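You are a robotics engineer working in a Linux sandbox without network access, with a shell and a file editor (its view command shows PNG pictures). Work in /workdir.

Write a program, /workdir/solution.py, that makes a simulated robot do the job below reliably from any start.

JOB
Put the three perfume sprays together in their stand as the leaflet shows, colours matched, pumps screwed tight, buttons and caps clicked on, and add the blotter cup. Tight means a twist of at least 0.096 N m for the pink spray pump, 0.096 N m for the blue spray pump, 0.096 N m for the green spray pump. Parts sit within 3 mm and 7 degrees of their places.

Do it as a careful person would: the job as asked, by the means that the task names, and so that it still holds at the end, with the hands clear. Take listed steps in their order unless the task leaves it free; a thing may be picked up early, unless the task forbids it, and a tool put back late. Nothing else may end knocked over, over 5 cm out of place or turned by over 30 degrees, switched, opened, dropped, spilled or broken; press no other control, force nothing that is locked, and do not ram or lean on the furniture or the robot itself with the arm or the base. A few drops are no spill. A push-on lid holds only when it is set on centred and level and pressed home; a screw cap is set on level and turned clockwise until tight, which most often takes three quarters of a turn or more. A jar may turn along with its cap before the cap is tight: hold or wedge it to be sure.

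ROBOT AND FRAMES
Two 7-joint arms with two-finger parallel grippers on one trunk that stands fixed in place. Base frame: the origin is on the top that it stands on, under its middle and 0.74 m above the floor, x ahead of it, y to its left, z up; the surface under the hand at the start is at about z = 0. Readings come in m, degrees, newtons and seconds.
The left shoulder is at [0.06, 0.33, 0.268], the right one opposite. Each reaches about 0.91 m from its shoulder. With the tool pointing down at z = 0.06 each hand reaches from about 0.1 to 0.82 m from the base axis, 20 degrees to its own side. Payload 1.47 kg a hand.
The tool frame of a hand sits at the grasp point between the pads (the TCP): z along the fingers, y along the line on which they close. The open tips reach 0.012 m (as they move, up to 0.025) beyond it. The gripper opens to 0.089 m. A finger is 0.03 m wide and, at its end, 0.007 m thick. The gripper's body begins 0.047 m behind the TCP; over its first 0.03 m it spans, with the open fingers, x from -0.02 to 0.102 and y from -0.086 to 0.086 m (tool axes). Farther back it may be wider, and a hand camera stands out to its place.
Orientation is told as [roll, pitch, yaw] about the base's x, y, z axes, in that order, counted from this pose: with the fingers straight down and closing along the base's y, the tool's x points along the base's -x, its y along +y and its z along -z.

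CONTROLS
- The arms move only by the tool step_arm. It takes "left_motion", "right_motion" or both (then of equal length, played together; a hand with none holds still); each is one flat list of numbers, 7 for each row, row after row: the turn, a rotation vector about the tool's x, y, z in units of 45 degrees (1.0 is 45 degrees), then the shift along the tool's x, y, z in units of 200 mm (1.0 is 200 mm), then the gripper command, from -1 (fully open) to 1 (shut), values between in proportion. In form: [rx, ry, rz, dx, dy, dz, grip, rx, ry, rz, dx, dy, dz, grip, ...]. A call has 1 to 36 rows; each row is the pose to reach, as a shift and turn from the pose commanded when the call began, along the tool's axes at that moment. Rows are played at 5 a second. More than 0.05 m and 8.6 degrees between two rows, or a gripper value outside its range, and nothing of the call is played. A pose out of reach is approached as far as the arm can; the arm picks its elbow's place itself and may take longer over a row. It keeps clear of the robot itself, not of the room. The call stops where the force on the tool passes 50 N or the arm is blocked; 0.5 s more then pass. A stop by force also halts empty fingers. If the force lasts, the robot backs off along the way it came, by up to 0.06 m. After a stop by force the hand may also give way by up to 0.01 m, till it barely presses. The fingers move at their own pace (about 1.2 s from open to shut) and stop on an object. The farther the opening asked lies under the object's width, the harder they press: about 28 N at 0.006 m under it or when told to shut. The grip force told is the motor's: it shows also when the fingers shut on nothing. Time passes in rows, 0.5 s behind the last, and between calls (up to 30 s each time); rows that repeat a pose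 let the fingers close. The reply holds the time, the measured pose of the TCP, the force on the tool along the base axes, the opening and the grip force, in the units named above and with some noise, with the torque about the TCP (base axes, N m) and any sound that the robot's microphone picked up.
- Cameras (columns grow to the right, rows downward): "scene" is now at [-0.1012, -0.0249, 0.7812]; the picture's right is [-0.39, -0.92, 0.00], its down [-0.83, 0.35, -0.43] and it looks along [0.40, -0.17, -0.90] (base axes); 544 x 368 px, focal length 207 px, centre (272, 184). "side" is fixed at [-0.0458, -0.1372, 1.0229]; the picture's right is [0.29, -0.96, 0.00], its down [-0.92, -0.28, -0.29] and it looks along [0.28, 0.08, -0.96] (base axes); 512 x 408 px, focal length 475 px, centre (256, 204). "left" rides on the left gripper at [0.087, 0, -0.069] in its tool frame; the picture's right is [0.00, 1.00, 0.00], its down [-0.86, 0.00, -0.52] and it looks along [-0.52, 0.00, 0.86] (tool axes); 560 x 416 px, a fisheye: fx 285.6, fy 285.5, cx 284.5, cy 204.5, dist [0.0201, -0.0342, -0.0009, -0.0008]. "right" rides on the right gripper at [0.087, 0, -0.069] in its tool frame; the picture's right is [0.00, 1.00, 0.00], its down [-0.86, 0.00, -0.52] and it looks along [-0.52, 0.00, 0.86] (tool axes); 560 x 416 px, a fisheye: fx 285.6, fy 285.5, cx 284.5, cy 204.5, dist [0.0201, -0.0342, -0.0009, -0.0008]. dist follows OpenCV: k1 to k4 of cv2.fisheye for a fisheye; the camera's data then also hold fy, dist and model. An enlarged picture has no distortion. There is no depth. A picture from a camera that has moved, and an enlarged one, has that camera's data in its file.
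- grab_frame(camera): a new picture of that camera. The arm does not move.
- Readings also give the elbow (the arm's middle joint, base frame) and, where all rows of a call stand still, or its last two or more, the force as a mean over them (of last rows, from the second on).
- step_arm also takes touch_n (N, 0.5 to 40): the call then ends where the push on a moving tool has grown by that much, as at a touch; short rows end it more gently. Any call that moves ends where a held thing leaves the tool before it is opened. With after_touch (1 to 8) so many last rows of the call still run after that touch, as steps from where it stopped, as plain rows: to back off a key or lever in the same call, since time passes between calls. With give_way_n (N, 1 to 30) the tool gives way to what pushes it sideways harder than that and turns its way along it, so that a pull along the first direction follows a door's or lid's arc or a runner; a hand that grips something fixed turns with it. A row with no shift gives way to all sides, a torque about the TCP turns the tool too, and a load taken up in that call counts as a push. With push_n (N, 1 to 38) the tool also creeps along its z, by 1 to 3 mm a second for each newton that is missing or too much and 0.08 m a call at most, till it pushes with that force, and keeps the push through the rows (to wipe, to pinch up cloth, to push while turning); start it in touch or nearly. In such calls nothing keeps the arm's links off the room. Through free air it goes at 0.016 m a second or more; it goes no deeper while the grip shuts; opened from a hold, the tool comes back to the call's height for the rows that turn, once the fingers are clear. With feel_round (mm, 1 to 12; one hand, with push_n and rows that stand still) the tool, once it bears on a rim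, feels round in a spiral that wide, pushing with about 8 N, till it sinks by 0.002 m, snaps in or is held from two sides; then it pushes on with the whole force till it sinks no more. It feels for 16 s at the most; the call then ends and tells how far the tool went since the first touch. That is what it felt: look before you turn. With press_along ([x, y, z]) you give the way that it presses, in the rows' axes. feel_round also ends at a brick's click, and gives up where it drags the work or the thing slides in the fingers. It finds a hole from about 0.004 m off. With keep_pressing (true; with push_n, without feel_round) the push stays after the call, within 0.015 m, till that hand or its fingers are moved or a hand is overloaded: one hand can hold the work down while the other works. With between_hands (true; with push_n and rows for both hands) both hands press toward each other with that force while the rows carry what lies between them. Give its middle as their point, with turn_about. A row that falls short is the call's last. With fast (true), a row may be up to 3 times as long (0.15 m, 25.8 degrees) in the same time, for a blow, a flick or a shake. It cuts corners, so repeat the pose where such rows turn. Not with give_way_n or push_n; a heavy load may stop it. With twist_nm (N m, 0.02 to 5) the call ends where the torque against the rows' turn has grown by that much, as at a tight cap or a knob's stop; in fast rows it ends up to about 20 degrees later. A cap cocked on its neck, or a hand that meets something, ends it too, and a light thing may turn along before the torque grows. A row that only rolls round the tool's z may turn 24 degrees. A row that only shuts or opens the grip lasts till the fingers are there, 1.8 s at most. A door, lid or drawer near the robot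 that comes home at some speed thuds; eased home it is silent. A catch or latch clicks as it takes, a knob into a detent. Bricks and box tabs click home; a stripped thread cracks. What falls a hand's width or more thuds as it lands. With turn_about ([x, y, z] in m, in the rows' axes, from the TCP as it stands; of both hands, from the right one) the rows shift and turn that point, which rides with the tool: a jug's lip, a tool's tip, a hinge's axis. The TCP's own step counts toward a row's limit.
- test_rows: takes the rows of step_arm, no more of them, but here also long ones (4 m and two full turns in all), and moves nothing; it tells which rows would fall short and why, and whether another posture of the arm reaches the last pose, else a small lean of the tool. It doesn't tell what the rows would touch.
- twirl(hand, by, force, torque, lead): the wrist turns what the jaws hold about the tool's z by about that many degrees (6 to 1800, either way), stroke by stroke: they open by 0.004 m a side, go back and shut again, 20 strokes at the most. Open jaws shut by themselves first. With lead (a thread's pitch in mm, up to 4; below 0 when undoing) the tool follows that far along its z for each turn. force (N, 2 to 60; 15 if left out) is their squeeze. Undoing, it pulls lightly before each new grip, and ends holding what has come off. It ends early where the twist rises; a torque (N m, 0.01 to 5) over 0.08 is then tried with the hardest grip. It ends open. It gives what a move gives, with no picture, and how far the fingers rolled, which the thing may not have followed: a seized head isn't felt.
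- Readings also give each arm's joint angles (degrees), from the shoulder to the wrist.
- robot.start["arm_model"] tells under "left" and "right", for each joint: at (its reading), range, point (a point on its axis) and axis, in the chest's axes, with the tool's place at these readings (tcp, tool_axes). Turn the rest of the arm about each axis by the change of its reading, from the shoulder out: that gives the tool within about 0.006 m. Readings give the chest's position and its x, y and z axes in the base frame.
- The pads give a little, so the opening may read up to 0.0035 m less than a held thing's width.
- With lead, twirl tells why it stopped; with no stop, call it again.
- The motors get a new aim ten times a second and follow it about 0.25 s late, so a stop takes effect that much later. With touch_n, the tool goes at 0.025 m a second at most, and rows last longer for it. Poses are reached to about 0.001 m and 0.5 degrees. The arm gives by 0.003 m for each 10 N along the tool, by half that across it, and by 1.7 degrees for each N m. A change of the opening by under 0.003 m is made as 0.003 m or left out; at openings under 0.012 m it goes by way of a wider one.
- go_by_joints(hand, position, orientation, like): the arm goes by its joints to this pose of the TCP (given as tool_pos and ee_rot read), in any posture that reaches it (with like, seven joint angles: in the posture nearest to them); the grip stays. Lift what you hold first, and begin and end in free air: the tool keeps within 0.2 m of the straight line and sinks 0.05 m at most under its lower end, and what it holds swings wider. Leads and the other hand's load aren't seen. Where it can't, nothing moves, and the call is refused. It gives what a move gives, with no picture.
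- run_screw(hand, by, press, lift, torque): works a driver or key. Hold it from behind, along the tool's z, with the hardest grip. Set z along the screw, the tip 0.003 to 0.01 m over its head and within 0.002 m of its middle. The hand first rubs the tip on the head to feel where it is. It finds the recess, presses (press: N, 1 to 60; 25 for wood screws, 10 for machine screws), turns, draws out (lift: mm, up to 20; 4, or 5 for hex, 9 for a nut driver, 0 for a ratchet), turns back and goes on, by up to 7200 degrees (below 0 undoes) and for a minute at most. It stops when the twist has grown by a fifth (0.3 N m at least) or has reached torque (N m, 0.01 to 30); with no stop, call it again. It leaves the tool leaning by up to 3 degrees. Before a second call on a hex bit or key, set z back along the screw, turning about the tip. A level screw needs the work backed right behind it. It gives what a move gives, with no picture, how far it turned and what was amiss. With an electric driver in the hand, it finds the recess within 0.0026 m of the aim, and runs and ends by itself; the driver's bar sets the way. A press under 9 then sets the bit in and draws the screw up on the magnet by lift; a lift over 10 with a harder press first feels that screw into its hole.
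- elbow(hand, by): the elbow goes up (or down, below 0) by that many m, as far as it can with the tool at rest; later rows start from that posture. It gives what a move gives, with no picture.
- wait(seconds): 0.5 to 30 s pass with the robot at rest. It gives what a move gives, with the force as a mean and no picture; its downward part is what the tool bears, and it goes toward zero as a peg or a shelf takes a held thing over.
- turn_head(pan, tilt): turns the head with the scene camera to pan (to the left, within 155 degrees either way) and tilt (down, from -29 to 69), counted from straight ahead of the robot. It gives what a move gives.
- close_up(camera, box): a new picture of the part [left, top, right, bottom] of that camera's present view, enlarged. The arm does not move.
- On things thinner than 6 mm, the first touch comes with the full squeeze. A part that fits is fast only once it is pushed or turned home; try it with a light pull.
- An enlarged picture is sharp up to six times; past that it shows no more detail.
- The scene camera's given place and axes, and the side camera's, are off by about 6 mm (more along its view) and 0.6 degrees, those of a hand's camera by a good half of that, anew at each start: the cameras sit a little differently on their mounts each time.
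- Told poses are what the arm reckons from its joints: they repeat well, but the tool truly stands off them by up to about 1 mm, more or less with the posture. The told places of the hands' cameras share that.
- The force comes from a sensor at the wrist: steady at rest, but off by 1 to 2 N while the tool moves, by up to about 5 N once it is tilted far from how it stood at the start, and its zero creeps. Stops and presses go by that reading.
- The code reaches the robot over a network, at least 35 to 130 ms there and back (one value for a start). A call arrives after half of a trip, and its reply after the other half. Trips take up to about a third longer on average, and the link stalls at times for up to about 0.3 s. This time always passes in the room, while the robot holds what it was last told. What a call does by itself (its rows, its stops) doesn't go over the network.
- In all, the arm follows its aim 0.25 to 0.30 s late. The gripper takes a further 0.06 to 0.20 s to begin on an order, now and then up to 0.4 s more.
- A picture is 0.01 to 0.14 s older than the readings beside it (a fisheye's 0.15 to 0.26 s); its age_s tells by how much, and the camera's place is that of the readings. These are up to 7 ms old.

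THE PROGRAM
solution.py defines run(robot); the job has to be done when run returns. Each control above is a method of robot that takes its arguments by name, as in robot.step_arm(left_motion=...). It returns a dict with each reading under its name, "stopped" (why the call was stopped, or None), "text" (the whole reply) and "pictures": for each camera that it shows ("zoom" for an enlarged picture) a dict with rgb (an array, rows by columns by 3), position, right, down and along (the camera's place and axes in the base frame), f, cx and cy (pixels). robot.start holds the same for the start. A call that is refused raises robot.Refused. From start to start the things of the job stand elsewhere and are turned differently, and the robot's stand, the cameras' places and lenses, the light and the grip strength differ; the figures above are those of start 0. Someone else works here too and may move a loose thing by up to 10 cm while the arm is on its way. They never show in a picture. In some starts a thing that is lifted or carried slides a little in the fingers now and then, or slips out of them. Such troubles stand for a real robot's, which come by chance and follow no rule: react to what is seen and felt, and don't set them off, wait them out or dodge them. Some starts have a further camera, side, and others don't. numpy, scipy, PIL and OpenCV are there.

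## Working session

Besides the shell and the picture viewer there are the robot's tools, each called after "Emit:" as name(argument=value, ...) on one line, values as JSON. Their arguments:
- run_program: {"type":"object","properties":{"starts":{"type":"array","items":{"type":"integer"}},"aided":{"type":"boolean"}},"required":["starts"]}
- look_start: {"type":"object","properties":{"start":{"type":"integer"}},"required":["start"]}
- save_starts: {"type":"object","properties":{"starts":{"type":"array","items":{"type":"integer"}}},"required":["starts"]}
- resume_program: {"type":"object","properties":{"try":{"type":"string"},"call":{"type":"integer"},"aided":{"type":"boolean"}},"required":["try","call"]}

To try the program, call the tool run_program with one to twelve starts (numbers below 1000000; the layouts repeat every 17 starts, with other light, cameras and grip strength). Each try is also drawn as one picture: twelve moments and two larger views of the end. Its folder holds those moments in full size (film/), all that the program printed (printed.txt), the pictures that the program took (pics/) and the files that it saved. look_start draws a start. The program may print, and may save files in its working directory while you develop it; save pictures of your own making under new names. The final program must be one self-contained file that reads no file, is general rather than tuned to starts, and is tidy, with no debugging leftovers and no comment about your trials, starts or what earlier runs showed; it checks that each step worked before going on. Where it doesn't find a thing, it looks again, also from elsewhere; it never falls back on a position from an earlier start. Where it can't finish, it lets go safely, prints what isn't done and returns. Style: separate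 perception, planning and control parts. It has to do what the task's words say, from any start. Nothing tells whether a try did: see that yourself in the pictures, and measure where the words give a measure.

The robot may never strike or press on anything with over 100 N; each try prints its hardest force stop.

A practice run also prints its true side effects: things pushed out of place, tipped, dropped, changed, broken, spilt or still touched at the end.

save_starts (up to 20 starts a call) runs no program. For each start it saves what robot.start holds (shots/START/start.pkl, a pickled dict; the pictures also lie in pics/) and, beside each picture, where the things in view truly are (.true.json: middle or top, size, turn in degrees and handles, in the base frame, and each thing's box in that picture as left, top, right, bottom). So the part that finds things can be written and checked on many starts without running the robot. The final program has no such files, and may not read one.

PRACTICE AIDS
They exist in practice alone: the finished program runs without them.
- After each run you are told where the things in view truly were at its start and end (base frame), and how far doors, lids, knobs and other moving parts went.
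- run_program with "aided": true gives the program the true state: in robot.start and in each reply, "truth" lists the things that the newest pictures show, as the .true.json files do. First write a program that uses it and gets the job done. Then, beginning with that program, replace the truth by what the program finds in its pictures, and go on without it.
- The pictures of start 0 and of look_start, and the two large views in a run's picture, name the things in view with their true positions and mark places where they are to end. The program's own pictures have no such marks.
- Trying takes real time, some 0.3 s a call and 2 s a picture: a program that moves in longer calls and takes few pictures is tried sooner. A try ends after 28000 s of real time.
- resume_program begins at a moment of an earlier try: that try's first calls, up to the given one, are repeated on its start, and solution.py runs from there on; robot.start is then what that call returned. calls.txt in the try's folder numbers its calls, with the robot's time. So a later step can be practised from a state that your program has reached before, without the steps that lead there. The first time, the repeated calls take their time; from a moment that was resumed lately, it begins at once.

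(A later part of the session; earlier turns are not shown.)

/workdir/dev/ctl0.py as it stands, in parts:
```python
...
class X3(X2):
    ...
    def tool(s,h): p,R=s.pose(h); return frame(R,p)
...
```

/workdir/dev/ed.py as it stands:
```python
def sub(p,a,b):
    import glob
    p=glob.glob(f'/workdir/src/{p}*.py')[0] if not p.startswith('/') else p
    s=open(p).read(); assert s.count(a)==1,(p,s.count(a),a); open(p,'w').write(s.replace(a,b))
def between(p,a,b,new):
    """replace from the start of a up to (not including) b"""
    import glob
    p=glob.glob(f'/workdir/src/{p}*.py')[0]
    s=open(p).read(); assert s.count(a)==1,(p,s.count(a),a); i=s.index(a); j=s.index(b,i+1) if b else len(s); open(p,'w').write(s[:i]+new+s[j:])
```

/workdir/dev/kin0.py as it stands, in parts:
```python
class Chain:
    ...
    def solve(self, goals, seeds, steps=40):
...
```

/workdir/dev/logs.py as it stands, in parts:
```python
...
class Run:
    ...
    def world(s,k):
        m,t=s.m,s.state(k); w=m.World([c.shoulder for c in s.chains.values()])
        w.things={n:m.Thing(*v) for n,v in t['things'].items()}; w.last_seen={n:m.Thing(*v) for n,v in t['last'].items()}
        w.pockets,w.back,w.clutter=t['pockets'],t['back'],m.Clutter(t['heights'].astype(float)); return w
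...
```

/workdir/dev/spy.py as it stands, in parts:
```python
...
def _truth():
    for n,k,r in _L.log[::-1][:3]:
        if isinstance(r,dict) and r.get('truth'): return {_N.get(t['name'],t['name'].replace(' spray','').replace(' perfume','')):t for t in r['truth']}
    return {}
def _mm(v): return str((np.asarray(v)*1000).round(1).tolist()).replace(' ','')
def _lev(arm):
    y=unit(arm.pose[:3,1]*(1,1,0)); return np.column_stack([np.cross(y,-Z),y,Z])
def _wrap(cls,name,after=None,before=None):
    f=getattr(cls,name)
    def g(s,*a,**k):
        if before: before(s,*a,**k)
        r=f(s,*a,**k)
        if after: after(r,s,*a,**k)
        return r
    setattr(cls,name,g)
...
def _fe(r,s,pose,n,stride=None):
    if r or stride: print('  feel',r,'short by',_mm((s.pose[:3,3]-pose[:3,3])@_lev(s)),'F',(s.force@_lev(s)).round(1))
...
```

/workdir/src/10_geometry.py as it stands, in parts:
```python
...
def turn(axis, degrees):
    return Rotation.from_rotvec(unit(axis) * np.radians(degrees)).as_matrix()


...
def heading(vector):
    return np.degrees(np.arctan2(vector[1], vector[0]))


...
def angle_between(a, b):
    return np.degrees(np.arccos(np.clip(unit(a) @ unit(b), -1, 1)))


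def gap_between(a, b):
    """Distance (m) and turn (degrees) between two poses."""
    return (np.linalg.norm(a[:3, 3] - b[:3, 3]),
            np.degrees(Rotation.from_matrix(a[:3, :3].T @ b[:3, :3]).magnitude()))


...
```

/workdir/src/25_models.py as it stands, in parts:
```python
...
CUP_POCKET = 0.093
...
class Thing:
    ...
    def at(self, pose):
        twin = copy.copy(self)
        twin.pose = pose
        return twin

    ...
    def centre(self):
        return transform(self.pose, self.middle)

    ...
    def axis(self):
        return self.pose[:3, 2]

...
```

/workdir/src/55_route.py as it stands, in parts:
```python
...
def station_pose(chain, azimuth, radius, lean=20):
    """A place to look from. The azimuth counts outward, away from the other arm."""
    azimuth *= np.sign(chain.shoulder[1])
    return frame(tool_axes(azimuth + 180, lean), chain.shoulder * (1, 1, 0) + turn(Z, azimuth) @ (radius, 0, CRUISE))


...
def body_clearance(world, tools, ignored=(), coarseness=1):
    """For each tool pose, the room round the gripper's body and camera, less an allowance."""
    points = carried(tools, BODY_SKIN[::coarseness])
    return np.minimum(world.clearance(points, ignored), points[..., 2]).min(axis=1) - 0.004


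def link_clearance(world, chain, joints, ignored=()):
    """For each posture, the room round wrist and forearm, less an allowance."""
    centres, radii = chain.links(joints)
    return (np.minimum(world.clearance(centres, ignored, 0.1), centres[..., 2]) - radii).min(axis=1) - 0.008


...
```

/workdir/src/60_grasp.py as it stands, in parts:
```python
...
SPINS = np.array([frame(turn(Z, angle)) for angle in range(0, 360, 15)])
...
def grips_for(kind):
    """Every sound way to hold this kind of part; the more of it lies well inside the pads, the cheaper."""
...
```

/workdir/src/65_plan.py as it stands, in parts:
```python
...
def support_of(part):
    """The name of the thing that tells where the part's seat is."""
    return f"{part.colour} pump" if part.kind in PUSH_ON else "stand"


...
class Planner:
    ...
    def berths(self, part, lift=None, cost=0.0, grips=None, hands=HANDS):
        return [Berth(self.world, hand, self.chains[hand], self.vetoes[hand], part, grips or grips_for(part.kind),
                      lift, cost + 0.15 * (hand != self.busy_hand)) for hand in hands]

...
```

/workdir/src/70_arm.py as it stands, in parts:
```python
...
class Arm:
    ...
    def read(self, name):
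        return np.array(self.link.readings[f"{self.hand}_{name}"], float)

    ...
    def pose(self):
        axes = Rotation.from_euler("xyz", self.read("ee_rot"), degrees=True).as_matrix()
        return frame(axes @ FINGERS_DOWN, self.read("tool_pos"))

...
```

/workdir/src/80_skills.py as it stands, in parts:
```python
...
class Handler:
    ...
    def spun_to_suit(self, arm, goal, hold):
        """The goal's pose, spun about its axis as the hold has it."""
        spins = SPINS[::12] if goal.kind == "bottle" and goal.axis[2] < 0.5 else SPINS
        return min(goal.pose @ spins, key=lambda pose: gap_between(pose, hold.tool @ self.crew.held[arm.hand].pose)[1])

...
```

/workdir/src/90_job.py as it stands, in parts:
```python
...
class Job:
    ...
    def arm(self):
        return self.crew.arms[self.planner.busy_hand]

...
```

```bash
cd /workdir && cat dev/spy.py dev/hook.py dev/logs.py dev/build.py dev/resume.py dev/stats.py dev/show.py dev/t9.py dev/data.py; ls runs | tail -20; df -h . | tail -1
```

```text
# ---- dev spying (truth comparisons in aided runs) ----
_Arm_feel,_Arm_push=Arm.feel,Arm.push
_N={'marble perfume stand':'stand','pump holder':'holder','blotter cup':'cup'}
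def _truth():
    for n,k,r in _L.log[::-1][:3]:
        if isinstance(r,dict) and r.get('truth'): return {_N.get(t['name'],t['name'].replace(' spray','').replace(' perfume','')):t for t in r['truth']}
    return {}
def _mm(v): return str((np.asarray(v)*1000).round(1).tolist()).replace(' ','')
def _lev(arm):
    y=unit(arm.pose[:3,1]*(1,1,0)); return np.column_stack([np.cross(y,-Z),y,Z])
def _wrap(cls,name,after=None,before=None):
    f=getattr(cls,name)
    def g(s,*a,**k):
        if before: before(s,*a,**k)
        r=f(s,*a,**k)
        if after: after(r,s,*a,**k)
        return r
    setattr(cls,name,g)
def _desc(h): return f"c{h.cost:.1f} tilt{angle_between(h.tool[:3,2],-Z):.0f} cam{heading(h.tool[:3,0]):.0f} o{h.opening*1000:.0f} e{len(h.empty)} l{len(h.loaded)}"
def _tr(r,s,p):
    if not r: return
    g=r.grip; c=transform(inverse(g.pose),p.solids[0].centre)
    print('PLAN',p.name,r.hand,f"{r.cost:.1f} lean{g.lean} w{g.width*1000:.0f} u{c[0]*1000:.0f} v{(fingertip(g.width)-c[2])*1000:.0f} to{r.goal.pose[:3,3].round(3)} |",_desc(r.pick),'|',_desc(r.place),'t',_L.log[-1][2].get('t'))
_wrap(Planner,'transfer',_tr)
_ft=fit_thing
def fit_thing(*a,**k):
    global _F
    r=_ft(*a,**k); _F=(globals().get('_F',[])+[r])[-3:]; return r
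def _me(r,s,arm,thing,views):
    t=_truth().get(thing.name)
    print('  meas',thing.name,f'a{_F[-2].agreement:.2f}/{_F[-2].samples}',t and _mm((r.centre-t['centre'])@_lev(arm)))
_wrap(Handler,'measure',_me)
def _ch(r,s,arm):
    h=s.crew.held[arm.hand]; t=_truth().get(h.name); L=_lev(arm); b=h.at(arm.pose@h.pose)
    print('  hold',f'w{arm.opening*1000:.1f}',r and (f'a{r.agreement:.2f}/{r.samples} fit-belief {_mm((h.at(r.pose).centre-b.centre)@L)} {np.degrees(Rotation.from_matrix(r.pose[:3,:3]@b.pose[:3,:3].T).as_rotvec())@L[:,1]:.1f}'),t and f"truth-belief {_mm((t['centre']-b.centre)@L)} tilt {t.get('tilt',0)} vs {angle_between(b.axis,Z):.0f}")
_wrap(Handler,'check_hold',_ch)
def _lo(s,arm,tool,lift):
    global _T0
    _T0=tool; T=_truth(); h=s.crew.held[arm.hand]; t=T.get(h.name); sup=T.get(support_of(h))
    if t and sup and h.at(tool@h.pose).axis[2]>.9:
        c=np.array(sup['centre'])
        if sup is T.get('stand'):
            x=turn(Z,sup['yaw'])[:,0]; c=c+x*np.sign(x@s.world['stand'].pose[:3,0])*s.world.pockets.get(h.colour,CUP_POCKET)
        print('  AIM error',_mm(((t['centre']+tool[:3,3]-arm.pose[:3,3]-c)@_lev(arm))[:2]))
_wrap(Handler,'lower',None,_lo)
def _fe(r,s,pose,n,stride=None):
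    if r or stride: print('  feel',r,'short by',_mm((s.pose[:3,3]-pose[:3,3])@_lev(s)),'F',(s.force@_lev(s)).round(1))
_wrap(Arm,'feel',_fe)
_wrap(Arm,'push',lambda r,s,n,fl,*a: print('  push',n,round(r,1),'over floor',_mm(s.pose[2,3]-fl),*[x[7:] for x in s.link.sounds]))
_wrap(Arm,'twirl',lambda r,s,*a: print('  twirl',r,_L.log[-1][2]['text'].splitlines()[0][:150]))
def _in(r,s,arm,p):
    t=_truth().get(p.name); print('  insp',p.name,' '.join(f'{f.agreement:.2f}' for f in _F),_mm(seat_offset(s.world,r)-Z*SEATS[p.kind].home),t and f"err {_mm(r.centre-t['centre'])}")
_wrap(Handler,'inspect',_in)
_wrap(Crew,'first_out_of_reach',lambda r,s,arm,h: r and print('  VETO',[x is r for x in h],_L.log[-1][2]['text'][:150]))
_wrap(Planner,'visit',lambda r,s,p: r and print('VISIT',p.name,r.hand,_desc(r.hold)))


# ---- dev logging ----
import pickle as _pk, time as _tm, traceback as _tb
def _light(r):
    if not isinstance(r, dict) or not r.get("pictures"): return r
    enc = lambda rgb: cv2.imencode(".jpg", np.asarray(rgb)[..., ::-1], [cv2.IMWRITE_JPEG_QUALITY, 93, cv2.IMWRITE_JPEG_SAMPLING_FACTOR, cv2.IMWRITE_JPEG_SAMPLING_FACTOR_444])[1].tobytes()
    return {**r, "pictures": {k: {**p, "rgb": enc(p["rgb"])} for k, p in r["pictures"].items()}}
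class _Logged:
    def __init__(s, robot):
        s._r = robot; s.start = robot.start; s.Refused = robot.Refused; s.log = []; s.spent = {}; s.f = open("calls.pkl", "wb")
        s.add("start", {}, robot.start)
    def add(s, name, kw, r):
        _pk.dump((name, kw, _light(r)), s.f); s.f.flush()
        s.log.append((name, kw, {k: v for k, v in r.items() if k != "pictures"} if isinstance(r, dict) else r))
    def __getattr__(s, name):
        f = getattr(s._r, name)
        def call(**kw):
            t = _tm.time()
            try: r = f(**kw)
            except s.Refused as e:
                s.add(name, kw, str(e)); raise
            finally: s.spent[name] = s.spent.get(name, 0) + _tm.time() - t
            s.add(name, kw, r); return r
        return call
def _state(job):
    w = job.world; pack = lambda d: {k: (p.kind, p.colour, p.pose) for k, p in d.items()}
    return dict(things=pack(w.things), last=pack(w.last_seen), held=pack(job.crew.held), pockets=w.pockets, back=w.back, heights=w.clutter.heights.astype(np.float16),
                arms={h: (a.mount, np.median(a.told_mounts, axis=0), a.table_tone, a.aim, a.asked_opening) for h, a in job.crew.arms.items()},
                done=set(job.done), busy=job.planner.busy_hand, set_downs=dict(job.planner.set_downs))
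def _restore(job, s):
    w = job.world; unpack = lambda d: {k: Thing(*v) for k, v in d.items()}
    w.things, w.last_seen, w.pockets, w.back, w.clutter = unpack(s["things"]), unpack(s["last"]), s["pockets"], s["back"], Clutter(s["heights"].astype(float))
    job.crew.held.update(unpack(s["held"])); job.done = set(s["done"]); job.planner.busy_hand = s["busy"]; job.planner.set_downs.update(s["set_downs"])
    for h, a in job.crew.arms.items():
        a.mount, told, a.table_tone, a.aim, a.asked_opening = s["arms"][h]; a.told_mounts = [told] * 9
_advance = Job.advance
def _ckpt(job):
    import gzip
    with gzip.open("states.pkl.gz", "ab") as f: _pk.dump((len(_L.log) - 1, _state(job)), f)
def _adv(job, model):
    _ckpt(job); return _advance(job, model)
Job.advance = _adv
_run = run
def run(robot):
    global _L, print
    _L = _Logged(robot); t = _tm.time()
    import builtins, resource
    print = lambda *a: builtins.print(f"[{len(_L.log)-1}]", *a, file=_out, flush=True)
    _out = open("dev.txt", "w")
    try:
        if "_RESUME" in globals():
            start, state = _RESUME; now = _L.start; _L.start = start
            job = Job(_L); job.crew.link.readings = now if "left_tool_pos" in now else _L.wait(seconds=0.5); _restore(job, state); job.take_stock = lambda: None
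            globals().get("experiment", Job.do)(job)
        else: _run(_L)
    except Exception: print("CRASH", *_tb.format_exc().splitlines()[-7:])
    finally:
        print("real s", round(_tm.time() - t), "cpu", round(_tm.process_time()), "MB", resource.getrusage(0).ru_maxrss // 1000, {k: round(v) for k, v in _L.spent.items()}); _out.close()
"""read(folder) -> list of (name, kw, reply) ; states(folder) -> {call: state} ; Run(folder).view(k), .world(k), .truth(k)"""
import pickle,gzip,cv2,numpy as np,sys,glob
sys.path.insert(0,'/workdir/dev')
def _all(f):
    out=[]
    try:
        while True: out.append(pickle.load(f))
    except EOFError: return out
def path(folder): return folder if '/' in folder else glob.glob('/workdir/runs/'+folder+'*')[0]
def read(folder): return _all(open(path(folder)+'/calls.pkl','rb'))
def states(folder): return dict(_all(gzip.open(path(folder)+'/states.pkl.gz','rb')))
def full(r):
    if not isinstance(r,dict) or not r.get('pictures'): return r
    return {**r,'pictures':{k:{**p,'rgb':cv2.imdecode(np.frombuffer(p['rgb'],np.uint8),1)[...,::-1].copy()} for k,p in r['pictures'].items()}}
class Run:
    def __init__(s,folder,first=None):
        from replay import load
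        s.m=load(); s.log=read(folder); s.states=states(folder); s.start=full((read(first) if first else s.log)[0][2])
        s.chains={k:s.m.Chain(s.start,k) for k in s.m.HANDS}
    def state(s,k): return s.states[max([j for j in s.states if j<=k] or [min(s.states)])]
    def world(s,k):
        m,t=s.m,s.state(k); w=m.World([c.shoulder for c in s.chains.values()])
        w.things={n:m.Thing(*v) for n,v in t['things'].items()}; w.last_seen={n:m.Thing(*v) for n,v in t['last'].items()}
        w.pockets,w.back,w.clutter=t['pockets'],t['back'],m.Clutter(t['heights'].astype(float)); return w
    def readings(s,k): return next(x[2] for x in s.log[k::-1] if isinstance(x[2],dict) and 'left_grip_width' in x[2])
    def view(s,k):
        m=s.m; n,kw,rep=s.log[k]; hand=kw['camera']; pic=full(rep)['pictures']['zoom']; mount,told,tone=s.state(k)['arms'][hand][:3]
        return m.View(pic,hand,m.camera_pose(pic)@m.inverse(m.frame(m.nearest_axes(told[:3,:3]),told[:3,3])),mount,s.readings(k)[hand+'_grip_width'],tone)
    def looks(s,a,b): return [k for k in range(a,min(b,len(s.log))) if s.log[k][0]=='close_up']
    def truth(s,k):
        from data import short
        return {short(t['name']):t for t in s.log[k][2].get('truth') or []}
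"""build.py [final] [extra.py ...]"""
import sys,glob
a=sys.argv[1:]; final='final' in a
fs=sorted(glob.glob('/workdir/src/*.py'))+[x for x in a if x!='final']+([] if final else ['/workdir/dev/hook.py'])
open('/workdir/solution.py','w').write(''.join(open(f).read() for f in fs))
"""resume.py first-folder folder call [extra.py ...] : builds a solution.py that restores the state saved at that call"""
import sys,pickle,base64,zlib,subprocess
from logs import *
first,folder,k=sys.argv[1],sys.argv[2],int(sys.argv[3]); start=full(read(first)[0][2]); S=states(folder)
if k not in S: sys.exit(f'no state at {k}; there are {list(S)}')
start={**start,'truth':None,'pictures':{h:{**start['pictures'][h],'rgb':np.zeros_like(start['pictures'][h]['rgb'])} for h in ('left','right')}}
open('/workdir/dev/_state.py','w').write(f"\nimport pickle,base64,zlib\n_RESUME=pickle.loads(zlib.decompress(base64.b64decode({base64.b64encode(zlib.compress(pickle.dumps((start,S[k])))).decode()!r})))\n")
subprocess.run(['python3','/workdir/dev/build.py','/workdir/dev/spy.py','/workdir/dev/_state.py',*sys.argv[4:]])
"""stats.py run-prefix : one compact block per start"""
import sys,glob,re,numpy as np
for f in sorted(sum([glob.glob(f'/workdir/runs/{a}_start*') for a in sys.argv[1:]],[]),key=lambda f:int(f.split('start')[1])):
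    T=open(f+'/dev.txt').read().splitlines() if __import__('os').path.exists(f+'/dev.txt') else []
    if not T: print('==',f,'empty'); continue
    name=''; out=[]; aims=[]; base=None
    for l in T:
        k=l.split(']')[0][1:]
        if 'PLAN' in l or 'VISIT' in l: name=''.join(w[:3] for w in l.split()[2:4]); base=None
        if 'Trouble' in l or 'CRASH' in l or 'Not done' in l or not l.startswith('['): out.append(l[:400 if 'CRASH' in l else 110])
        if 'VETO' in l: out.append(f'[{k}] veto {name}')
        if 'AIM' in l:
            a=eval(l.split('error')[1]); aims.append(np.hypot(*a))
            if aims[-1]>1.5: out.append(f'[{k}] aim {name} {a}')
        if ' hold ' in l and 'truth-belief' in l:
            t=np.array(eval(l.split('truth-belief')[1].split()[0])); tilt=[float(x) for x in l.split('tilt')[1].split('vs')]
            if np.abs(t).max()>2 or abs(tilt[0]-tilt[1])>2: out.append(f'[{k}] SLIP {name}'+l.split('hold')[1])
    ag=[float(re.search(r' a([\d.]+)/',l).group(1)) for l in T if ' meas ' in l]
    print('==',f.split('/')[-1],'plans',sum('PLAN' in l for l in T),'lowers',sum('feel' in l for l in T),'min meas',sorted(ag)[:3],T[-1].split('{')[0]); print(*out,sep='\n') if out else 0
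import sys,re
skip=sys.argv[2] if len(sys.argv)>2 else '^$'
from logs import path
a,b=map(int,sys.argv[3:5]) if len(sys.argv)>3 else (0,99999)
for l in open(path(sys.argv[1])+'/dev.txt'):
    if l.startswith('[') and not a<=int(l[1:].split(']')[0])<=b: continue
    if not re.search(skip,l): print(re.sub(r' +',' ',l.rstrip())[:170])
import sys,time; sys.path.insert(0,'/workdir/dev')
from data import *
m=load(); Z=m.Z
def desc(h): return f"c{h.cost:.1f} tilt{m.angle_between(h.tool[:3,2],-Z):.0f} cam{m.heading(h.tool[:3,0]):.0f} o{h.opening*1000:.0f} e{len(h.empty)}{'v' if h.empty[0][2]>.059 else ''} l{len(h.loaded)}"
for s in sys.argv[1:]:
    w,ch=world_of(m,s); P=m.Planner(w,ch)
    for p in m.kit_parts()[:6]:
        for leg in range(3):
            p=w[p.name]; t=time.time(); r=P.transfer(p)
            if r is None: print(s,p.name,'NONE',round(time.time()-t,1)); break
            seated=m.is_on_seat(w,r.goal) or r.goal.pose[2,3]>.06
            if r.cost>2.5 or p.kind=='pump' or time.time()-t>3 or not seated: 
                g=r.grip; c=m.transform(m.inverse(g.pose),p.solids[0].centre); print(s,p.name,r.hand,f"{r.cost:.1f} grip c{g.cost:.1f} lean{g.lean} w{g.width*1000:.0f} u{c[0]*1000:.0f} v{(m.fingertip(g.width)-c[2])*1000:.0f} to{r.goal.pose[:3,3].round(3)} |",desc(r.pick),'|',desc(r.place),f't{time.time()-t:.1f}',flush=True)
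            w.put(r.goal)
            if seated: break
        w.put(p.at(m.seat_pose(w,p,m.SEATS[p.kind].home)))
import sys, glob, pickle, numpy as np
sys.path.insert(0,'/workdir/dev')
from replay import load
from mont import mont
def folder(s): return sorted(glob.glob(f'/workdir/runs/01[567]_start{s}'))[-1]
def views(m,s):
    out=[]
    for v in pickle.load(open(folder(s)+'/views.pkl','rb')):
        pic=v[0]; M=[x for x in v[1:] if getattr(x,'shape',0)==(4,4)]; op=[x for x in v[1:] if isinstance(x,float)]
        out.append(m.View(pic,'left',M[1],m.inverse(M[1])@M[0],op[0] if op else 0.0,None))
    return out
def raw_truth(s):
    d={}
    for n,k,r in pickle.load(open(folder(s)+'/log.pkl','rb')):
        if isinstance(r,dict) and r.get('truth'):
            for t in r['truth']: d.setdefault(t['name'],t)
    return d
NAMES={'marble perfume stand':'stand','pump holder':'holder','blotter cup':'cup'}
def short(n): return NAMES.get(n, n.replace(' spray','').replace(' perfume',''))
def truth(s): return {short(n):t for n,t in raw_truth(s).items()}
import cv2
def crop(m,v,things,centre,radius,paint=None,size=300):
    c=v.project(centre); h=max(8,radius*v.f/v.depth(centre)); k=size/(2*h)
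    M=np.array([[k,0,size/2-k*c[0]],[0,k,size/2-k*c[1]]])
    im=cv2.warpAffine(v.rgb[...,::-1].copy() if paint is None else (np.dstack([v.score(paint)]*3)*255).astype(np.uint8),M,(size,size),flags=cv2.INTER_CUBIC)
    for t in things:
        for s in t.solids:
            p,_=m.silhouette(v,t.pose,s); p=(p*k+M[:,2])
            cv2.polylines(im,[(p*8).astype(np.int32)],True,(0,0,255) if paint else (0,255,255),1,cv2.LINE_AA,3)
    return im
def log_truth(log):
    d={}
    for n,k,r in log:
        if isinstance(r,dict) and r.get('truth'):
            for t in r['truth']: d.setdefault(short(t['name']),t)
    return d
def draw_world(m,w,T=None):
    h=w.clutter.heights; im=cv2.applyColorMap((np.sqrt(h/0.3)*255).astype(np.uint8),cv2.COLORMAP_TURBO); im[h==0]=255
    k=2; im=cv2.resize(im,None,fx=k,fy=k,interpolation=cv2.INTER_NEAREST); C=w.clutter.CHART
    for t in w.others():
        for s in t.solids:
            p=(m.transform(t.pose,s.vertices)[:,:2]-C.low)/C.cell*k+.5
            cv2.polylines(im,[cv2.convexHull((p*8).astype(np.int32))],True,{'pink':(200,0,255),'blue':(255,0,0),'green':(0,160,0)}.get(t.colour,(0,0,0)),1,cv2.LINE_AA,3)
    return np.ascontiguousarray(im.transpose(1,0,2)[::-1,::-1])
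def world_of(m,s):
    th,pockets,h,start=pickle.load(open(f'/workdir/dev/world{s}.pkl','rb'))
    chains={k:m.Chain(start,k) for k in m.HANDS}; w=m.World([c.shoulder for c in chains.values()]); w.pockets=pockets; w.clutter=m.Clutter(h)
    for k,c,p in th: w.put(m.Thing(k,c,p))
    return w,chains
import os
def stocked(folder):
    """module, log, things/clutter after take_stock, and view(k)"""
    from replay import Replay
    m=load(); r=Replay(folder,loose=True); f=folder+'/stock.pkl'
    if not os.path.exists(f):
        j=m.Job(r); j.take_stock(); w=j.world
        pickle.dump(([(p.kind,p.colour,p.pose) for p in w.things.values()],w.pockets,w.clutter.heights,{h:(a.mount,np.median(a.told_mounts,axis=0),a.table_tone) for h,a in j.crew.arms.items()}),open(f,'wb'))
    th,pockets,h,cal=pickle.load(open(f,'rb'))
    chains={k:m.Chain(r.start,k) for k in m.HANDS}; w=m.World([c.shoulder for c in chains.values()]); w.pockets=pockets; w.clutter=m.Clutter(h)
    for k,c,p in th: w.put(m.Thing(k,c,p))
    def view(k):
        n,kw,rep=r.log[k]; hand=kw['camera']; pic=rep['pictures']['zoom']; mount,told,tone=cal[hand]
        op=next(x[2][hand+'_grip_width'] for x in r.log[k::-1] if isinstance(x[2],dict) and hand+'_grip_width' in x[2])
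        return m.View(pic,hand,m.camera_pose(pic)@m.inverse(m.frame(m.nearest_axes(told[:3,:3]),told[:3,3])),mount,op,tone)
    return m,r.log,w,chains,view
020_start17
020_start18
021_start17
022_start17
022_start18
023_start19
023_start20
023_start21
023_start22
023_start23
023_start24
023_start25
023_start26
024_start22
024_start26
025_start26
026_start26
027_start26
028_start26
029_start26
/dev/vda        252G  2.6G   79G   4% /
```

```bash
cd /workdir && export PYTHONPATH=dev && python3 - <<'E'
import re
s=open('dev/spy.py').read()
a=s.index("def _ch("); b=s.index("def _fe(")
s=s[:a]+'''def _ch0(s,arm,way=None):
    global _B0
    _B0=s.crew.held[arm.hand]
def _ch(r,s,arm,way=None):
    h=s.crew.held[arm.hand]; t=_truth().get(h.name); L=_lev(arm); b=h.at(arm.pose@h.pose); o=h.at(arm.pose@_B0.pose)
    ch=gap_between(b.pose,o.pose)
    print('  hold',f'w{arm.opening*1000:.1f}',f'CHANGED {_mm((b.centre-o.centre)@L)} {ch[1]:.1f}' if ch[0]>1e-5 else '',t and f"truth-belief {_mm((t['centre']-b.centre)@L)} tilt {t.get('tilt',0)} vs {angle_between(b.axis,Z):.0f}")
_wrap(Handler,'check_hold',_ch,_ch0)
def _st(r,arm,tool):
    job=_J[0]; T=_truth(); h=job.crew.held.get(arm.hand)
    if not h: return
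    t=T.get(h.name); sup=T.get(support_of(h))
    if t and sup and h.at(tool@h.pose).axis[2]>.9:
        c=np.array(sup['centre'])
        if sup is T.get('stand'):
            x=turn(Z,sup['yaw'])[:,0]; c=c+x*np.sign(x@job.world['stand'].pose[:3,0])*job.world.pockets.get(h.colour,CUP_POCKET)
        print('  AIM error',_mm(((t['centre']+tool[:3,3]-arm.pose[:3,3]-c)@_lev(arm))[:2]))
_wrap(Arm,'settle',None,lambda arm,tool:_st(None,arm,tool))
_J=[]
_wrap(Job,'__init__',lambda r,s,robot:_J.insert(0,s))
'''+s[b:]
open('dev/spy.py','w').write(s)
from ed import *
sub('80','''SPINS[::12] if goal.kind == "bottle" and goal.axis[2] < 0.5 else SPINS''','''SPINS[::12] if goal.kind == "bottle" else SPINS''')
E
python3 dev/stats.py 023 | head -90
```

```text
== /workdir/runs/023_start19 empty
== /workdir/runs/023_start20 empty
== 023_start21 plans 23 lowers 23 min meas [0.0, 0.0, 0.0] [1019] real s 2712 
[274] Trouble: the right arm fell short of a pose (stopped in row 7 (right hand): the held thing left the tool
[334] aim blubot [406.3, 136.6]
[342] Trouble: the right arm fell short of a pose (stopped in row 10 (right hand): the force on the tool passe
[346] Trouble: the right arm fell short of a pose (no stop was told).
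[440] Trouble: the right arm fell short of a pose (stopped in row 8 (right hand): the force on the tool passed
[445] Trouble: the right arm fell short of a pose (stopped in row 5 (right hand): the force on the tool passed
[456] Trouble: the pink pump is 4 mm and 0 degrees off where it was.
[468] SLIP pinpum w24.0 a0.73/145 fit-belief [-4.0,0.1,-1.1] -1.0 truth-belief [0.3,-0.1,-1.1] tilt 87 vs 90
[470] SLIP pinpum w24.0 a0.73/145 fit-belief [-2.9,0.2,-1.1] -0.0 truth-belief [1.0,0.4,-1.0] tilt 87 vs 90
[476] SLIP pinpum w24.0 a0.46/130 fit-belief [-3.2,-0.9,3.5] -8.0 truth-belief [0.6,-0.7,0.9] tilt 3 vs 0
[476] aim pinpum [0.5, -1.5]
[499] Trouble: the pink pump is not fast yet.
[553] SLIP blupum w24.0 a0.92/164 fit-belief [-0.3,-0.1,-1.1] -5.4 truth-belief [-0.3,0.1,-1.1] tilt 87 vs 90
[555] SLIP blupum w24.0 a0.93/164 fit-belief [-0.4,0.1,-0.8] -5.3 truth-belief [-0.4,-0.2,-0.7] tilt 87 vs 90
[562] SLIP blupum w23.7 a0.54/165 fit-belief [3.6,-0.2,-0.3] 7.7 truth-belief [-0.2,-0.6,0.9] tilt 3 vs 0
[582] Trouble: the blue pump is not fast yet.
[672] Trouble: the green pump is not fast yet.
== 023_start22 plans 33 lowers 49 min meas [0.0, 0.0, 0.41] [1219] real s 3360 
[357] Trouble: the pink pump is not fast yet.
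[419] SLIP blupum w23.6 a0.57/172 fit-belief [1.6,0.1,-0.6] 7.2 truth-belief [-2.2,-0.2,0.1] tilt 1 vs 0
[419] aim blupum [-2.3, 1.1]
[446] veto grepum
[468] aim grepum [1.4, 3.6]
[508] Trouble: the green pump is not seen on its seat.
[526] Trouble: the green pump is not seen where it was.
[546] Trouble: the green pump is not seen where it was.
[567] veto pinbut
[568] veto pinbut
[569] veto pinbut
[570] veto pinbut
[571] veto pinbut
[572] veto pinbut
[573] veto pinbut
[574] veto pinbut
[577] Trouble: go_by_joints was refused: it found no way there; nothing moved.
[579] veto pinbut
[644] Trouble: the left arm fell short of a pose (stopped in row 11 (left hand): the held thing left the tool;
[711] SLIP blubut w12.8 a0.77/35 fit-belief [-0.3,0.1,0.1] -3.2 truth-belief [0.3,-1.2,0.5] tilt 90 vs 0
[713] SLIP blubut w12.8 a0.89/35 fit-belief [-0.2,0.4,0.0] -3.1 truth-belief [0.3,-1.1,0.3] tilt 90 vs 0
[719] SLIP blubut w12.8 a0.72/36 fit-belief [-0.2,0.3,-0.2] 1.2 truth-belief [0.6,-0.5,0.4] tilt 89 vs 0
[812] Trouble: the blue button does not go down into its place.
[816] SLIP blubut w9.5 a0.00/24 fit-belief [0.3,0.3,-0.1] 0.1 truth-belief [-2.3,-0.2,45.6] tilt 1 vs 0
[816] aim blubut [-27.0, -232.5]
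[824] veto blubut
[825] veto blubut
[826] veto blubut
[827] veto blubut
[828] veto blubut
[829] veto blubut
[830] veto blubut
[831] veto blubut
[834] Trouble: go_by_joints was refused: it found no way there; nothing moved.
[836] veto blubut
[837] veto blubut
[857] aim blubut [-1.9, -0.2]
[923] aim grebut [-5.1, -0.1]
[1037] Trouble: the green button does not go down into its place.
[1041] aim grebut [2.0, -367.9]
[1049] veto grebut
[1070] aim grebut [-1.9, -0.1]
[1180] Trouble: the green button does not go down into its place.
[1184] Trouble: the right arm fell short of a pose (no stop was told).
[1185] Trouble: the right arm fell short of a pose (no stop was told).
[1190] Trouble: the right arm fell short of a pose (no stop was told).
[1191] Trouble: the right arm fell short of a pose (no stop was told).
[1194] Trouble: the right arm fell short of a pose (no stop was told).
[1195] Trouble: the right arm fell short of a pose (no stop was told).
[1199] Trouble: the right arm fell short of a pose (no stop was told).
[1200] Trouble: the right arm fell short of a pose (no stop was told).
[1204] Trouble: the right arm fell short of a pose (no stop was told).
[1208] Trouble: the right arm fell short of a pose (stopped in row 8 (right hand): the force on the tool passe
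[1212] Trouble: the right arm fell short of a pose (no stop was told).
[1218] SLIP grebut w12.8 a1.00/34 fit-belief [2.1,-0.1,5.8] 10.5 truth-belief [-0.0,0.2,3.7] tilt 2 vs 0
== /workdir/runs/023_start23 empty
== 023_start24 plans 2 lowers 155 min meas [0.97, 0.98, 0.98] [1700] real s 3053 
[270] SLIP blubot w36.0 a1.00/59 fit-belief [-0.9,0.1,-4.8] 1.1 truth-belief [0.5,-0.2,-3.6] tilt 0 vs 0
[410] Trouble: the blue bottle does not go down into its place.
[414] SLIP blubot w36.0 a1.00/56 fit-belief [-0.5,0.0,-4.4] 0.1 truth-belief [0.3,0.2,-3.2] tilt 0 vs 0
[414] aim blubot [102.2, -363.3]
[511] Trouble: the blue bottle does not go down into its place.
[515] SLIP blubot w36.0 a1.00/56 fit-belief [-0.6,0.2,-8.7] -0.5 truth-belief [-0.0,-0.5,-8.6] tilt 0 vs 0
[515] aim blubot [-94.8, -365.8]
[610] Trouble: the blue bottle does not go down into its place.
[614] SLIP blubot w36.0 a0.22/46 fit-belief [-0.0,-0.4,-1.4] -0.7 truth-belief [0.4,-0.7,-13.6] tilt 0 vs 0
[614] aim blubot [267.6, -267.3]
[711] Trouble: the blue bottle does not go down into its place.
[715] SLIP blubot w36.0 a0.18/56 fit-belief [-0.8,-0.1,-2.0] -0.3 truth-belief [-0.3,0.2,-12.5] tilt 1 vs 0
```

```bash
cd /workdir && for f in runs/02[0-9]_start*; do echo $f $(grep -c go_by_joints $f/calls.txt 2>/dev/null) $(wc -l < $f/calls.txt); done; grep -h -B2 -A1 go_by_joints runs/023_start22/calls.txt | cut -c1-220 | head -20; ls runs/023_start22 runs/024_start22; python3 dev/show.py 023_start22 '^$' 560 585
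```

```text
runs/020_start17 1 225
runs/020_start18 1 325
runs/021_start17 0 419
runs/022_start17 0 1150
runs/022_start18 0 821
runs/023_start19
runs/023_start20
runs/023_start21 0 1019
runs/023_start22 0 1217
runs/023_start23 0 230
runs/023_start24 0 1700
runs/023_start25 0 703
runs/023_start26 0 730
runs/024_start22 0 345
runs/024_start26 0 320
runs/025_start26 0 471
runs/026_start26 0 544
runs/027_start26 0 414
runs/028_start26 0 377
runs/029_start26 0 365
runs/023_start22:
calls.txt
dev.txt
film.png
printed.txt
solution.py

runs/024_start22:
calls.pkl
calls.txt
dev.txt
film
film.png
pics
printed.txt
solution.py
states.pkl.gz
[560] meas green pump a0.51/97 [-4.2,0.4,-6.6]
[562] meas green pump a0.41/98 [-4.8,0.4,-6.6]
[563] twirl True t: 985.5
[566] insp green pump 0.79 0.83 0.52 [0.0,-0.0,-0.0] err [-0.1,4.0,-3.6]
[566] PLAN pink button left 6.1 lean-30 w13 u12 v3 to[0.31 0.105 0.09 ] | c3.2 tilt30 cam60 o27 e1 l1 | c1.0 tilt30 cam-39 o27 e1 l1 t None
[567] VETO [True, False] left hand would fall short: row 27 (row 27: the arm would meet the other arm; short by 0.005 m and 4.0 degrees; another posture of the arm reache
[567] PLAN pink button left 7.4 lean-15 w13 u3 v2 to[0.31 0.105 0.09 ] | c5.5 tilt15 cam30 o27 e1 l1 | c0.2 tilt15 cam-39 o27 e1 l1 t None
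[568] VETO [True, False] left hand would fall short: row 27, 28, 29, 30 (row 27: the arm would meet the other arm; short by 0.008 m and 3.0 degrees; another posture of th
[568] PLAN pink button left 7.7 lean-30 w13 u12 v3 to[0.31 0.105 0.09 ] | c4.9 tilt30 cam-0 o27 e1 l1 | c1.0 tilt30 cam-39 o27 e1 l1 t None
[569] VETO [True, False] left hand would fall short: row 21, 22, 23, 24 (row 21: the arm would meet the other arm; short by 0.015 m and 5.0 degrees; another posture of th
[569] PLAN pink button left 7.9 lean30 w13 u-12 v3 to[0.31 0.105 0.09 ] | c5.6 tilt30 cam165 o27 e1 l3 | c0.5 tilt30 cam-129 o27 e1 l1 t None
[570] VETO [True, False] left hand would fall short: row 19, 20, 21, 22 (row 19: the arm would meet the other arm; short by 0.016 m and 6.0 degrees; another posture of th
[570] PLAN pink button left 8.0 lean-30 w13 u12 v3 to[0.31 0.105 0.09 ] | c5.2 tilt30 cam90 o27 e1 l1 | c1.0 tilt30 cam-39 o27 e1 l1 t None
[571] VETO [True, False] left hand would fall short: row 30, 31, 32 (row 30: the arm would meet the other arm; short by 0.009 m and 7.0 degrees; another posture of the ar
[571] PLAN pink button left 8.6 lean45 w13 u-12 v3 to[0.31 0.105 0.09 ] | c5.7 tilt45 cam-90 o27 e1 l1 | c1.2 tilt45 cam36 o27 e1 l1 t None
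[572] VETO [True, False] left hand would fall short: row 14, 15, 16 (row 14: the arm would meet the other arm; short by 0.005 m and 1.0 degrees; another posture of the ar
[572] PLAN pink button left 9.0 lean45 w13 u-12 v3 to[0.31 0.105 0.09 ] | c6.0 tilt45 cam-120 o27 e1 l1 | c1.2 tilt45 cam36 o27 e1 l1 t None
[573] VETO [True, False] left hand would fall short: row 16, 17 (row 16: the arm would meet the other arm; short by 0.01 m and 2.0 degrees; another posture of the arm rea
[573] PLAN pink button left 9.7 lean-30 w13 u12 v3 to[0.31 0.105 0.09 ] | c6.9 tilt30 cam-30 o27 e1 l3 | c1.0 tilt30 cam-39 o27 e1 l1 t None
[574] VETO [True, False] left hand would fall short: row 19, 20, 21, 22 (row 19: the arm is stretched; short by 0.018 m and 2.0 degrees; no clear posture reaches the last
[577] Trouble: go_by_joints was refused: it found no way there; nothing moved.
[578] PLAN pink button left 10.1 lean-30 w13 u12 v3 to[0.31 0.105 0.09 ] | c7.2 tilt30 cam60 o27 e1 l1 | c1.0 tilt30 cam-39 o27 e1 l1 t 1029.4
[579] VETO [True, False] left hand would fall short: row 28, 29, 30 (row 28: the arm would meet the other arm; short by 0.004 m and 3.0 degrees; another posture of the ar
[583] meas pink button a1.00/70 [-0.6,0.7,-0.5]
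[585] meas pink button a1.00/70 [-0.6,0.7,-0.5]bash: runs/023_start19/calls.txt: No such file or directory
bash: runs/023_start20/calls.txt: No such file or directory
```

```bash
cd /workdir && export PYTHONPATH=dev OMP_NUM_THREADS=1 && python3 dev/build.py && cat > dev/t21.py <<'E'
from logs import *
R=Run('024_start22'); m=R.m; w=R.world(400); Z=m.Z
print(R.start['arm_model']['right']['range'])
print({n:t.centre.round(3).tolist() for n,t in w.things.items() if t.kind in('button','cap','stand','cup')})
def desc(h): return f"c{h.cost:.1f} tilt{m.angle_between(h.tool[:3,2],-Z):.0f} cam{m.heading(h.tool[:3,0]):.0f} o{h.opening*1000:.0f} e{len(h.empty)} l{len(h.loaded)}"
P=m.Planner(w,R.chains); p=w['pink button']
for b in P.berths(p):
    print(b.hand,{l:round(float(v.min()),1) for l,v in b.rough.items() if np.isfinite(v.min())})
b=P.berths(p)[1]; ch=R.chains['right']
for lean in (0,15,30,45):
    g=[g for g in m.grips_for('button') if g.lean==lean][0]
    tools=p.pose@m.SPINS[::3]@g.pose; j,ok=ch.solve(tools)
    print(lean,ok.astype(int),m.body_clearance(w,tools,(p.name,)).round(3),m.link_clearance(w,ch,j,(p.name,)).round(3))
    if lean==30: print(np.degrees(j).round())
print(np.degrees(ch.solve([m.station_pose(ch,*m.PARKING),m.station_pose(ch,70,.52,0)])[0]).round())
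E
python3 dev/t21.py
```

```text
Traceback (most recent call last):
  File "/workdir/dev/t21.py", line 1, in <module>
    from logs import *
  File "/workdir/dev/logs.py", line 2, in <module>
    import pickle,gzip,cv2,numpy as np,sys,glob
ModuleNotFoundError: No module named 'cv2'
```

Emit:
run_program(starts=[17,21,25,29], aided=true)

```text
start 17: the program ran to its end; ended at 6 s after 4 calls; force stops 0; side effects: none; picture: runs/030_start17/film.png
truly, at the start (base frame, m): marble perfume stand middle [0.264, -0.039, 0.014], turned -91.0 degrees; pink perfume bottle middle [0.17, 0.154, 0.031], turned -72.0 degrees; blue perfume bottle middle [0.189, 0.094, 0.031], turned 40.0 degrees; green perfume bottle middle [0.359, 0.218, 0.031], turned 145.0 degrees; blotter cup middle [0.155, -0.216, 0.042], turned 121.0 degrees; pink spray pump middle [0.391, -0.346, 0.012], turned 102.0 degrees; pink spray button middle [0.436, -0.032, 0.007], turned 153.0 degrees; pink spray cap middle [0.386, 0.026, 0.014], turned 84.0 degrees; blue spray pump middle [0.165, 0.019, 0.012], turned 129.0 degrees; blue spray button middle [0.186, -0.17, 0.007], turned -105.0 degrees; blue spray cap middle [0.153, 0.252, 0.014], turned 29.0 degrees; green spray pump middle [0.184, -0.286, 0.012], turned 33.0 degrees; green spray button middle [0.307, -0.391, 0.007], turned 161.0 degrees; green spray cap middle [0.454, 0.251, 0.014], turned -77.0 degrees; pump holder middle [0.328, -0.25, 0.025], turned -87.0 degrees; perfume spray leaflet middle [0.571, -0.009, 0.133], turned -86.0 degrees
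truly, at the end (base frame, m): marble perfume stand middle [0.264, -0.039, 0.014], turned -91.0 degrees; pink perfume bottle middle [0.17, 0.154, 0.031], turned -72.0 degrees; blue perfume bottle middle [0.189, 0.094, 0.031], turned 40.0 degrees; green perfume bottle middle [0.359, 0.218, 0.031], turned 145.0 degrees; blotter cup middle [0.155, -0.216, 0.042], turned 121.0 degrees; pink spray pump middle [0.391, -0.346, 0.012], turned 102.0 degrees; pink spray button middle [0.436, -0.032, 0.007], turned 153.0 degrees; pink spray cap middle [0.386, 0.026, 0.014], turned 84.0 degrees; blue spray pump middle [0.165, 0.019, 0.012], turned 129.0 degrees; blue spray button middle [0.186, -0.17, 0.007], turned -105.0 degrees; blue spray cap middle [0.153, 0.252, 0.014], turned 29.0 degrees; green spray pump middle [0.184, -0.286, 0.012], turned 33.0 degrees; green spray button middle [0.307, -0.391, 0.007], turned 161.0 degrees; green spray cap middle [0.454, 0.251, 0.014], turned -77.0 degrees; pump holder middle [0.328, -0.25, 0.025], turned -87.0 degrees; perfume spray leaflet middle [0.571, -0.009, 0.133], turned -86.0 degrees

start 21: the program ran to its end; ended at 6 s after 4 calls; force stops 0; side effects: none; picture: runs/030_start21/film.png
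truly, at the start (base frame, m): marble perfume stand middle [0.281, -0.002, 0.014], turned 105.0 degrees; pink perfume bottle middle [0.246, 0.167, 0.031], turned 106.0 degrees; blue perfume bottle middle [0.151, 0.15, 0.031], turned -41.0 degrees; green perfume bottle middle [0.304, 0.2, 0.031], turned -38.0 degrees; blotter cup middle [0.12, -0.13, 0.042], turned 5.0 degrees; pink spray pump middle [0.378, -0.18, 0.012], turned 92.0 degrees; pink spray button middle [0.372, 0.094, 0.007], turned 9.0 degrees; pink spray cap middle [0.28, 0.355, 0.014], turned -171.0 degrees; blue spray pump middle [0.357, -0.31, 0.012], turned 127.0 degrees; blue spray button middle [0.037, -0.169, 0.007], turned -126.0 degrees; blue spray cap middle [0.317, 0.265, 0.014], turned 178.0 degrees; green spray pump middle [0.177, -0.283, 0.012], turned 94.0 degrees; green spray button middle [0.374, -0.03, 0.007], turned -17.0 degrees; green spray cap middle [0.183, -0.015, 0.014], turned 2.0 degrees; perfume spray leaflet middle [0.548, -0.109, 0.133], turned -97.0 degrees; pump holder middle [0.263, -0.234, 0.025], turned -98.0 degrees
truly, at the end (base frame, m): marble perfume stand middle [0.281, -0.002, 0.014], turned 105.0 degrees; pink perfume bottle middle [0.246, 0.167, 0.031], turned 106.0 degrees; blue perfume bottle middle [0.151, 0.15, 0.031], turned -41.0 degrees; green perfume bottle middle [0.304, 0.2, 0.031], turned -38.0 degrees; blotter cup middle [0.12, -0.13, 0.042], turned 5.0 degrees; pink spray pump middle [0.378, -0.18, 0.012], turned 92.0 degrees; pink spray button middle [0.372, 0.094, 0.007], turned 9.0 degrees; pink spray cap middle [0.28, 0.355, 0.014], turned -171.0 degrees; blue spray pump middle [0.357, -0.31, 0.012], turned 127.0 degrees; blue spray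 button middle [0.037, -0.169, 0.007], turned -126.0 degrees; blue spray cap middle [0.317, 0.265, 0.014], turned 178.0 degrees; green spray pump middle [0.177, -0.283, 0.012], turned 94.0 degrees; green spray button middle [0.374, -0.03, 0.007], turned -17.0 degrees; green spray cap middle [0.183, -0.015, 0.014], turned 2.0 degrees; perfume spray leaflet middle [0.548, -0.109, 0.133], turned -97.0 degrees; pump holder middle [0.263, -0.234, 0.025], turned -98.0 degrees

start 25: the program ran to its end; ended at 5 s after 4 calls; force stops 0; side effects: none; picture: runs/030_start25/film.png
truly, at the start (base frame, m): marble perfume stand middle [0.325, 0.405, 0.014], turned -90.0 degrees; pink perfume bottle middle [0.269, 0.572, 0.031], turned -6.0 degrees; blue perfume bottle middle [0.343, 0.689, 0.031], turned 177.0 degrees; green perfume bottle middle [0.463, 0.629, 0.031], turned -101.0 degrees; blotter cup middle [0.442, 0.293, 0.042], turned 68.0 degrees; pink spray pump middle [0.392, 0.456, 0.012], turned 36.0 degrees; pink spray button middle [0.089, 0.544, 0.007], turned 114.0 degrees; pink spray cap middle [0.446, 0.37, 0.014], turned -128.0 degrees; blue spray pump middle [0.128, 0.059, 0.012], turned 132.0 degrees; blue spray button middle [0.132, 0.22, 0.007], turned 139.0 degrees; blue spray cap middle [0.185, 0.495, 0.014], turned -119.0 degrees; green spray pump middle [0.248, 0.296, 0.012], turned -34.0 degrees; green spray button middle [0.178, 0.597, 0.007], turned 122.0 degrees; green spray cap middle [0.243, 0.43, 0.014], turned -131.0 degrees; powder brush middle [0.445, -0.017, 0.034], turned -90.0 degrees; orange eyeshadow pan middle [0.372, 0.016, 0.008], turned -90.0 degrees
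truly, at the end (base frame, m): marble perfume stand middle [0.325, 0.405, 0.014], turned -90.0 degrees; pink perfume bottle middle [0.269, 0.572, 0.031], turned -6.0 degrees; blue perfume bottle middle [0.343, 0.689, 0.031], turned 177.0 degrees; green perfume bottle middle [0.463, 0.629, 0.031], turned -101.0 degrees; blotter cup middle [0.442, 0.293, 0.042], turned 68.0 degrees; pink spray pump middle [0.392, 0.456, 0.012], turned 36.0 degrees; pink spray button middle [0.089, 0.544, 0.007], turned 114.0 degrees; pink spray cap middle [0.446, 0.37, 0.014], turned -128.0 degrees; blue spray pump middle [0.128, 0.059, 0.012], turned 132.0 degrees; blue spray button middle [0.132, 0.22, 0.007], turned 139.0 degrees; blue spray cap middle [0.185, 0.495, 0.014], turned -119.0 degrees; green spray pump middle [0.248, 0.296, 0.012], turned -34.0 degrees; green spray button middle [0.178, 0.597, 0.007], turned 122.0 degrees; green spray cap middle [0.243, 0.43, 0.014], turned -131.0 degrees; powder brush middle [0.445, -0.017, 0.034], turned -90.0 degrees; orange eyeshadow pan middle [0.372, 0.016, 0.008], turned -90.0 degrees

start 29: the program ran to its end; ended at 6 s after 4 calls; force stops 0; side effects: none; picture: runs/030_start29/film.png
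truly, at the start (base frame, m): marble perfume stand middle [0.36, -0.027, 0.014], turned -85.0 degrees; pink perfume bottle middle [0.359, 0.285, 0.031], turned -65.0 degrees; blue perfume bottle middle [0.222, 0.085, 0.031], turned -77.0 degrees; green perfume bottle middle [0.171, 0.264, 0.031], turned 129.0 degrees; blotter cup middle [0.127, -0.062, 0.042], turned 53.0 degrees; pink spray pump middle [0.28, -0.254, 0.02], turned 107.0 degrees; pink spray button middle [0.181, -0.299, 0.007], turned 167.0 degrees; pink spray cap middle [0.133, 0.129, 0.014], turned 42.0 degrees; blue spray pump middle [0.473, -0.198, 0.012], turned -169.0 degrees; blue spray button middle [0.236, -0.09, 0.007], turned -131.0 degrees; blue spray cap middle [0.342, 0.165, 0.014], turned -138.0 degrees; green spray pump middle [0.234, -0.192, 0.02], turned 4.0 degrees; green spray button middle [0.28, -0.089, 0.007], turned -42.0 degrees; green spray cap middle [0.111, 0.032, 0.014], turned 118.0 degrees; perfume spray leaflet middle [0.586, 0.027, 0.133], turned -85.0 degrees; pump holder middle [0.309, -0.214, 0.025], turned -87.0 degrees
truly, at the end (base frame, m): marble perfume stand middle [0.36, -0.027, 0.014], turned -85.0 degrees; pink perfume bottle middle [0.359, 0.285, 0.031], turned -65.0 degrees; blue perfume bottle middle [0.222, 0.085, 0.031], turned -77.0 degrees; green perfume bottle middle [0.171, 0.264, 0.031], turned 129.0 degrees; blotter cup middle [0.127, -0.062, 0.042], turned 53.0 degrees; pink spray pump middle [0.28, -0.254, 0.02], turned 107.0 degrees; pink spray button middle [0.181, -0.299, 0.007], turned 167.0 degrees; pink spray cap middle [0.133, 0.129, 0.014], turned 42.0 degrees; blue spray pump middle [0.473, -0.198, 0.012], turned -169.0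 degrees; blue spray button middle [0.236, -0.09, 0.007], turned -131.0 degrees; blue spray cap middle [0.342, 0.165, 0.014], turned -138.0 degrees; green spray pump middle [0.234, -0.192, 0.02], turned 4.0 degrees; green spray button middle [0.28, -0.089, 0.007], turned -42.0 degrees; green spray cap middle [0.111, 0.032, 0.014], turned 118.0 degrees; perfume spray leaflet middle [0.586, 0.027, 0.133], turned -85.0 degrees; pump holder middle [0.309, -0.214, 0.025], turned -87.0 degrees
```

```bash
cd /workdir && python3 -c "
import cv2,numpy as np
cv2.imwrite('dev/a.png',cv2.resize(np.vstack([cv2.imread(f'runs/030_start{s}/sides.png') for s in (17,21,25,29)]),None,fx=.7,fy=.7))"
```

```text
(no output)
```

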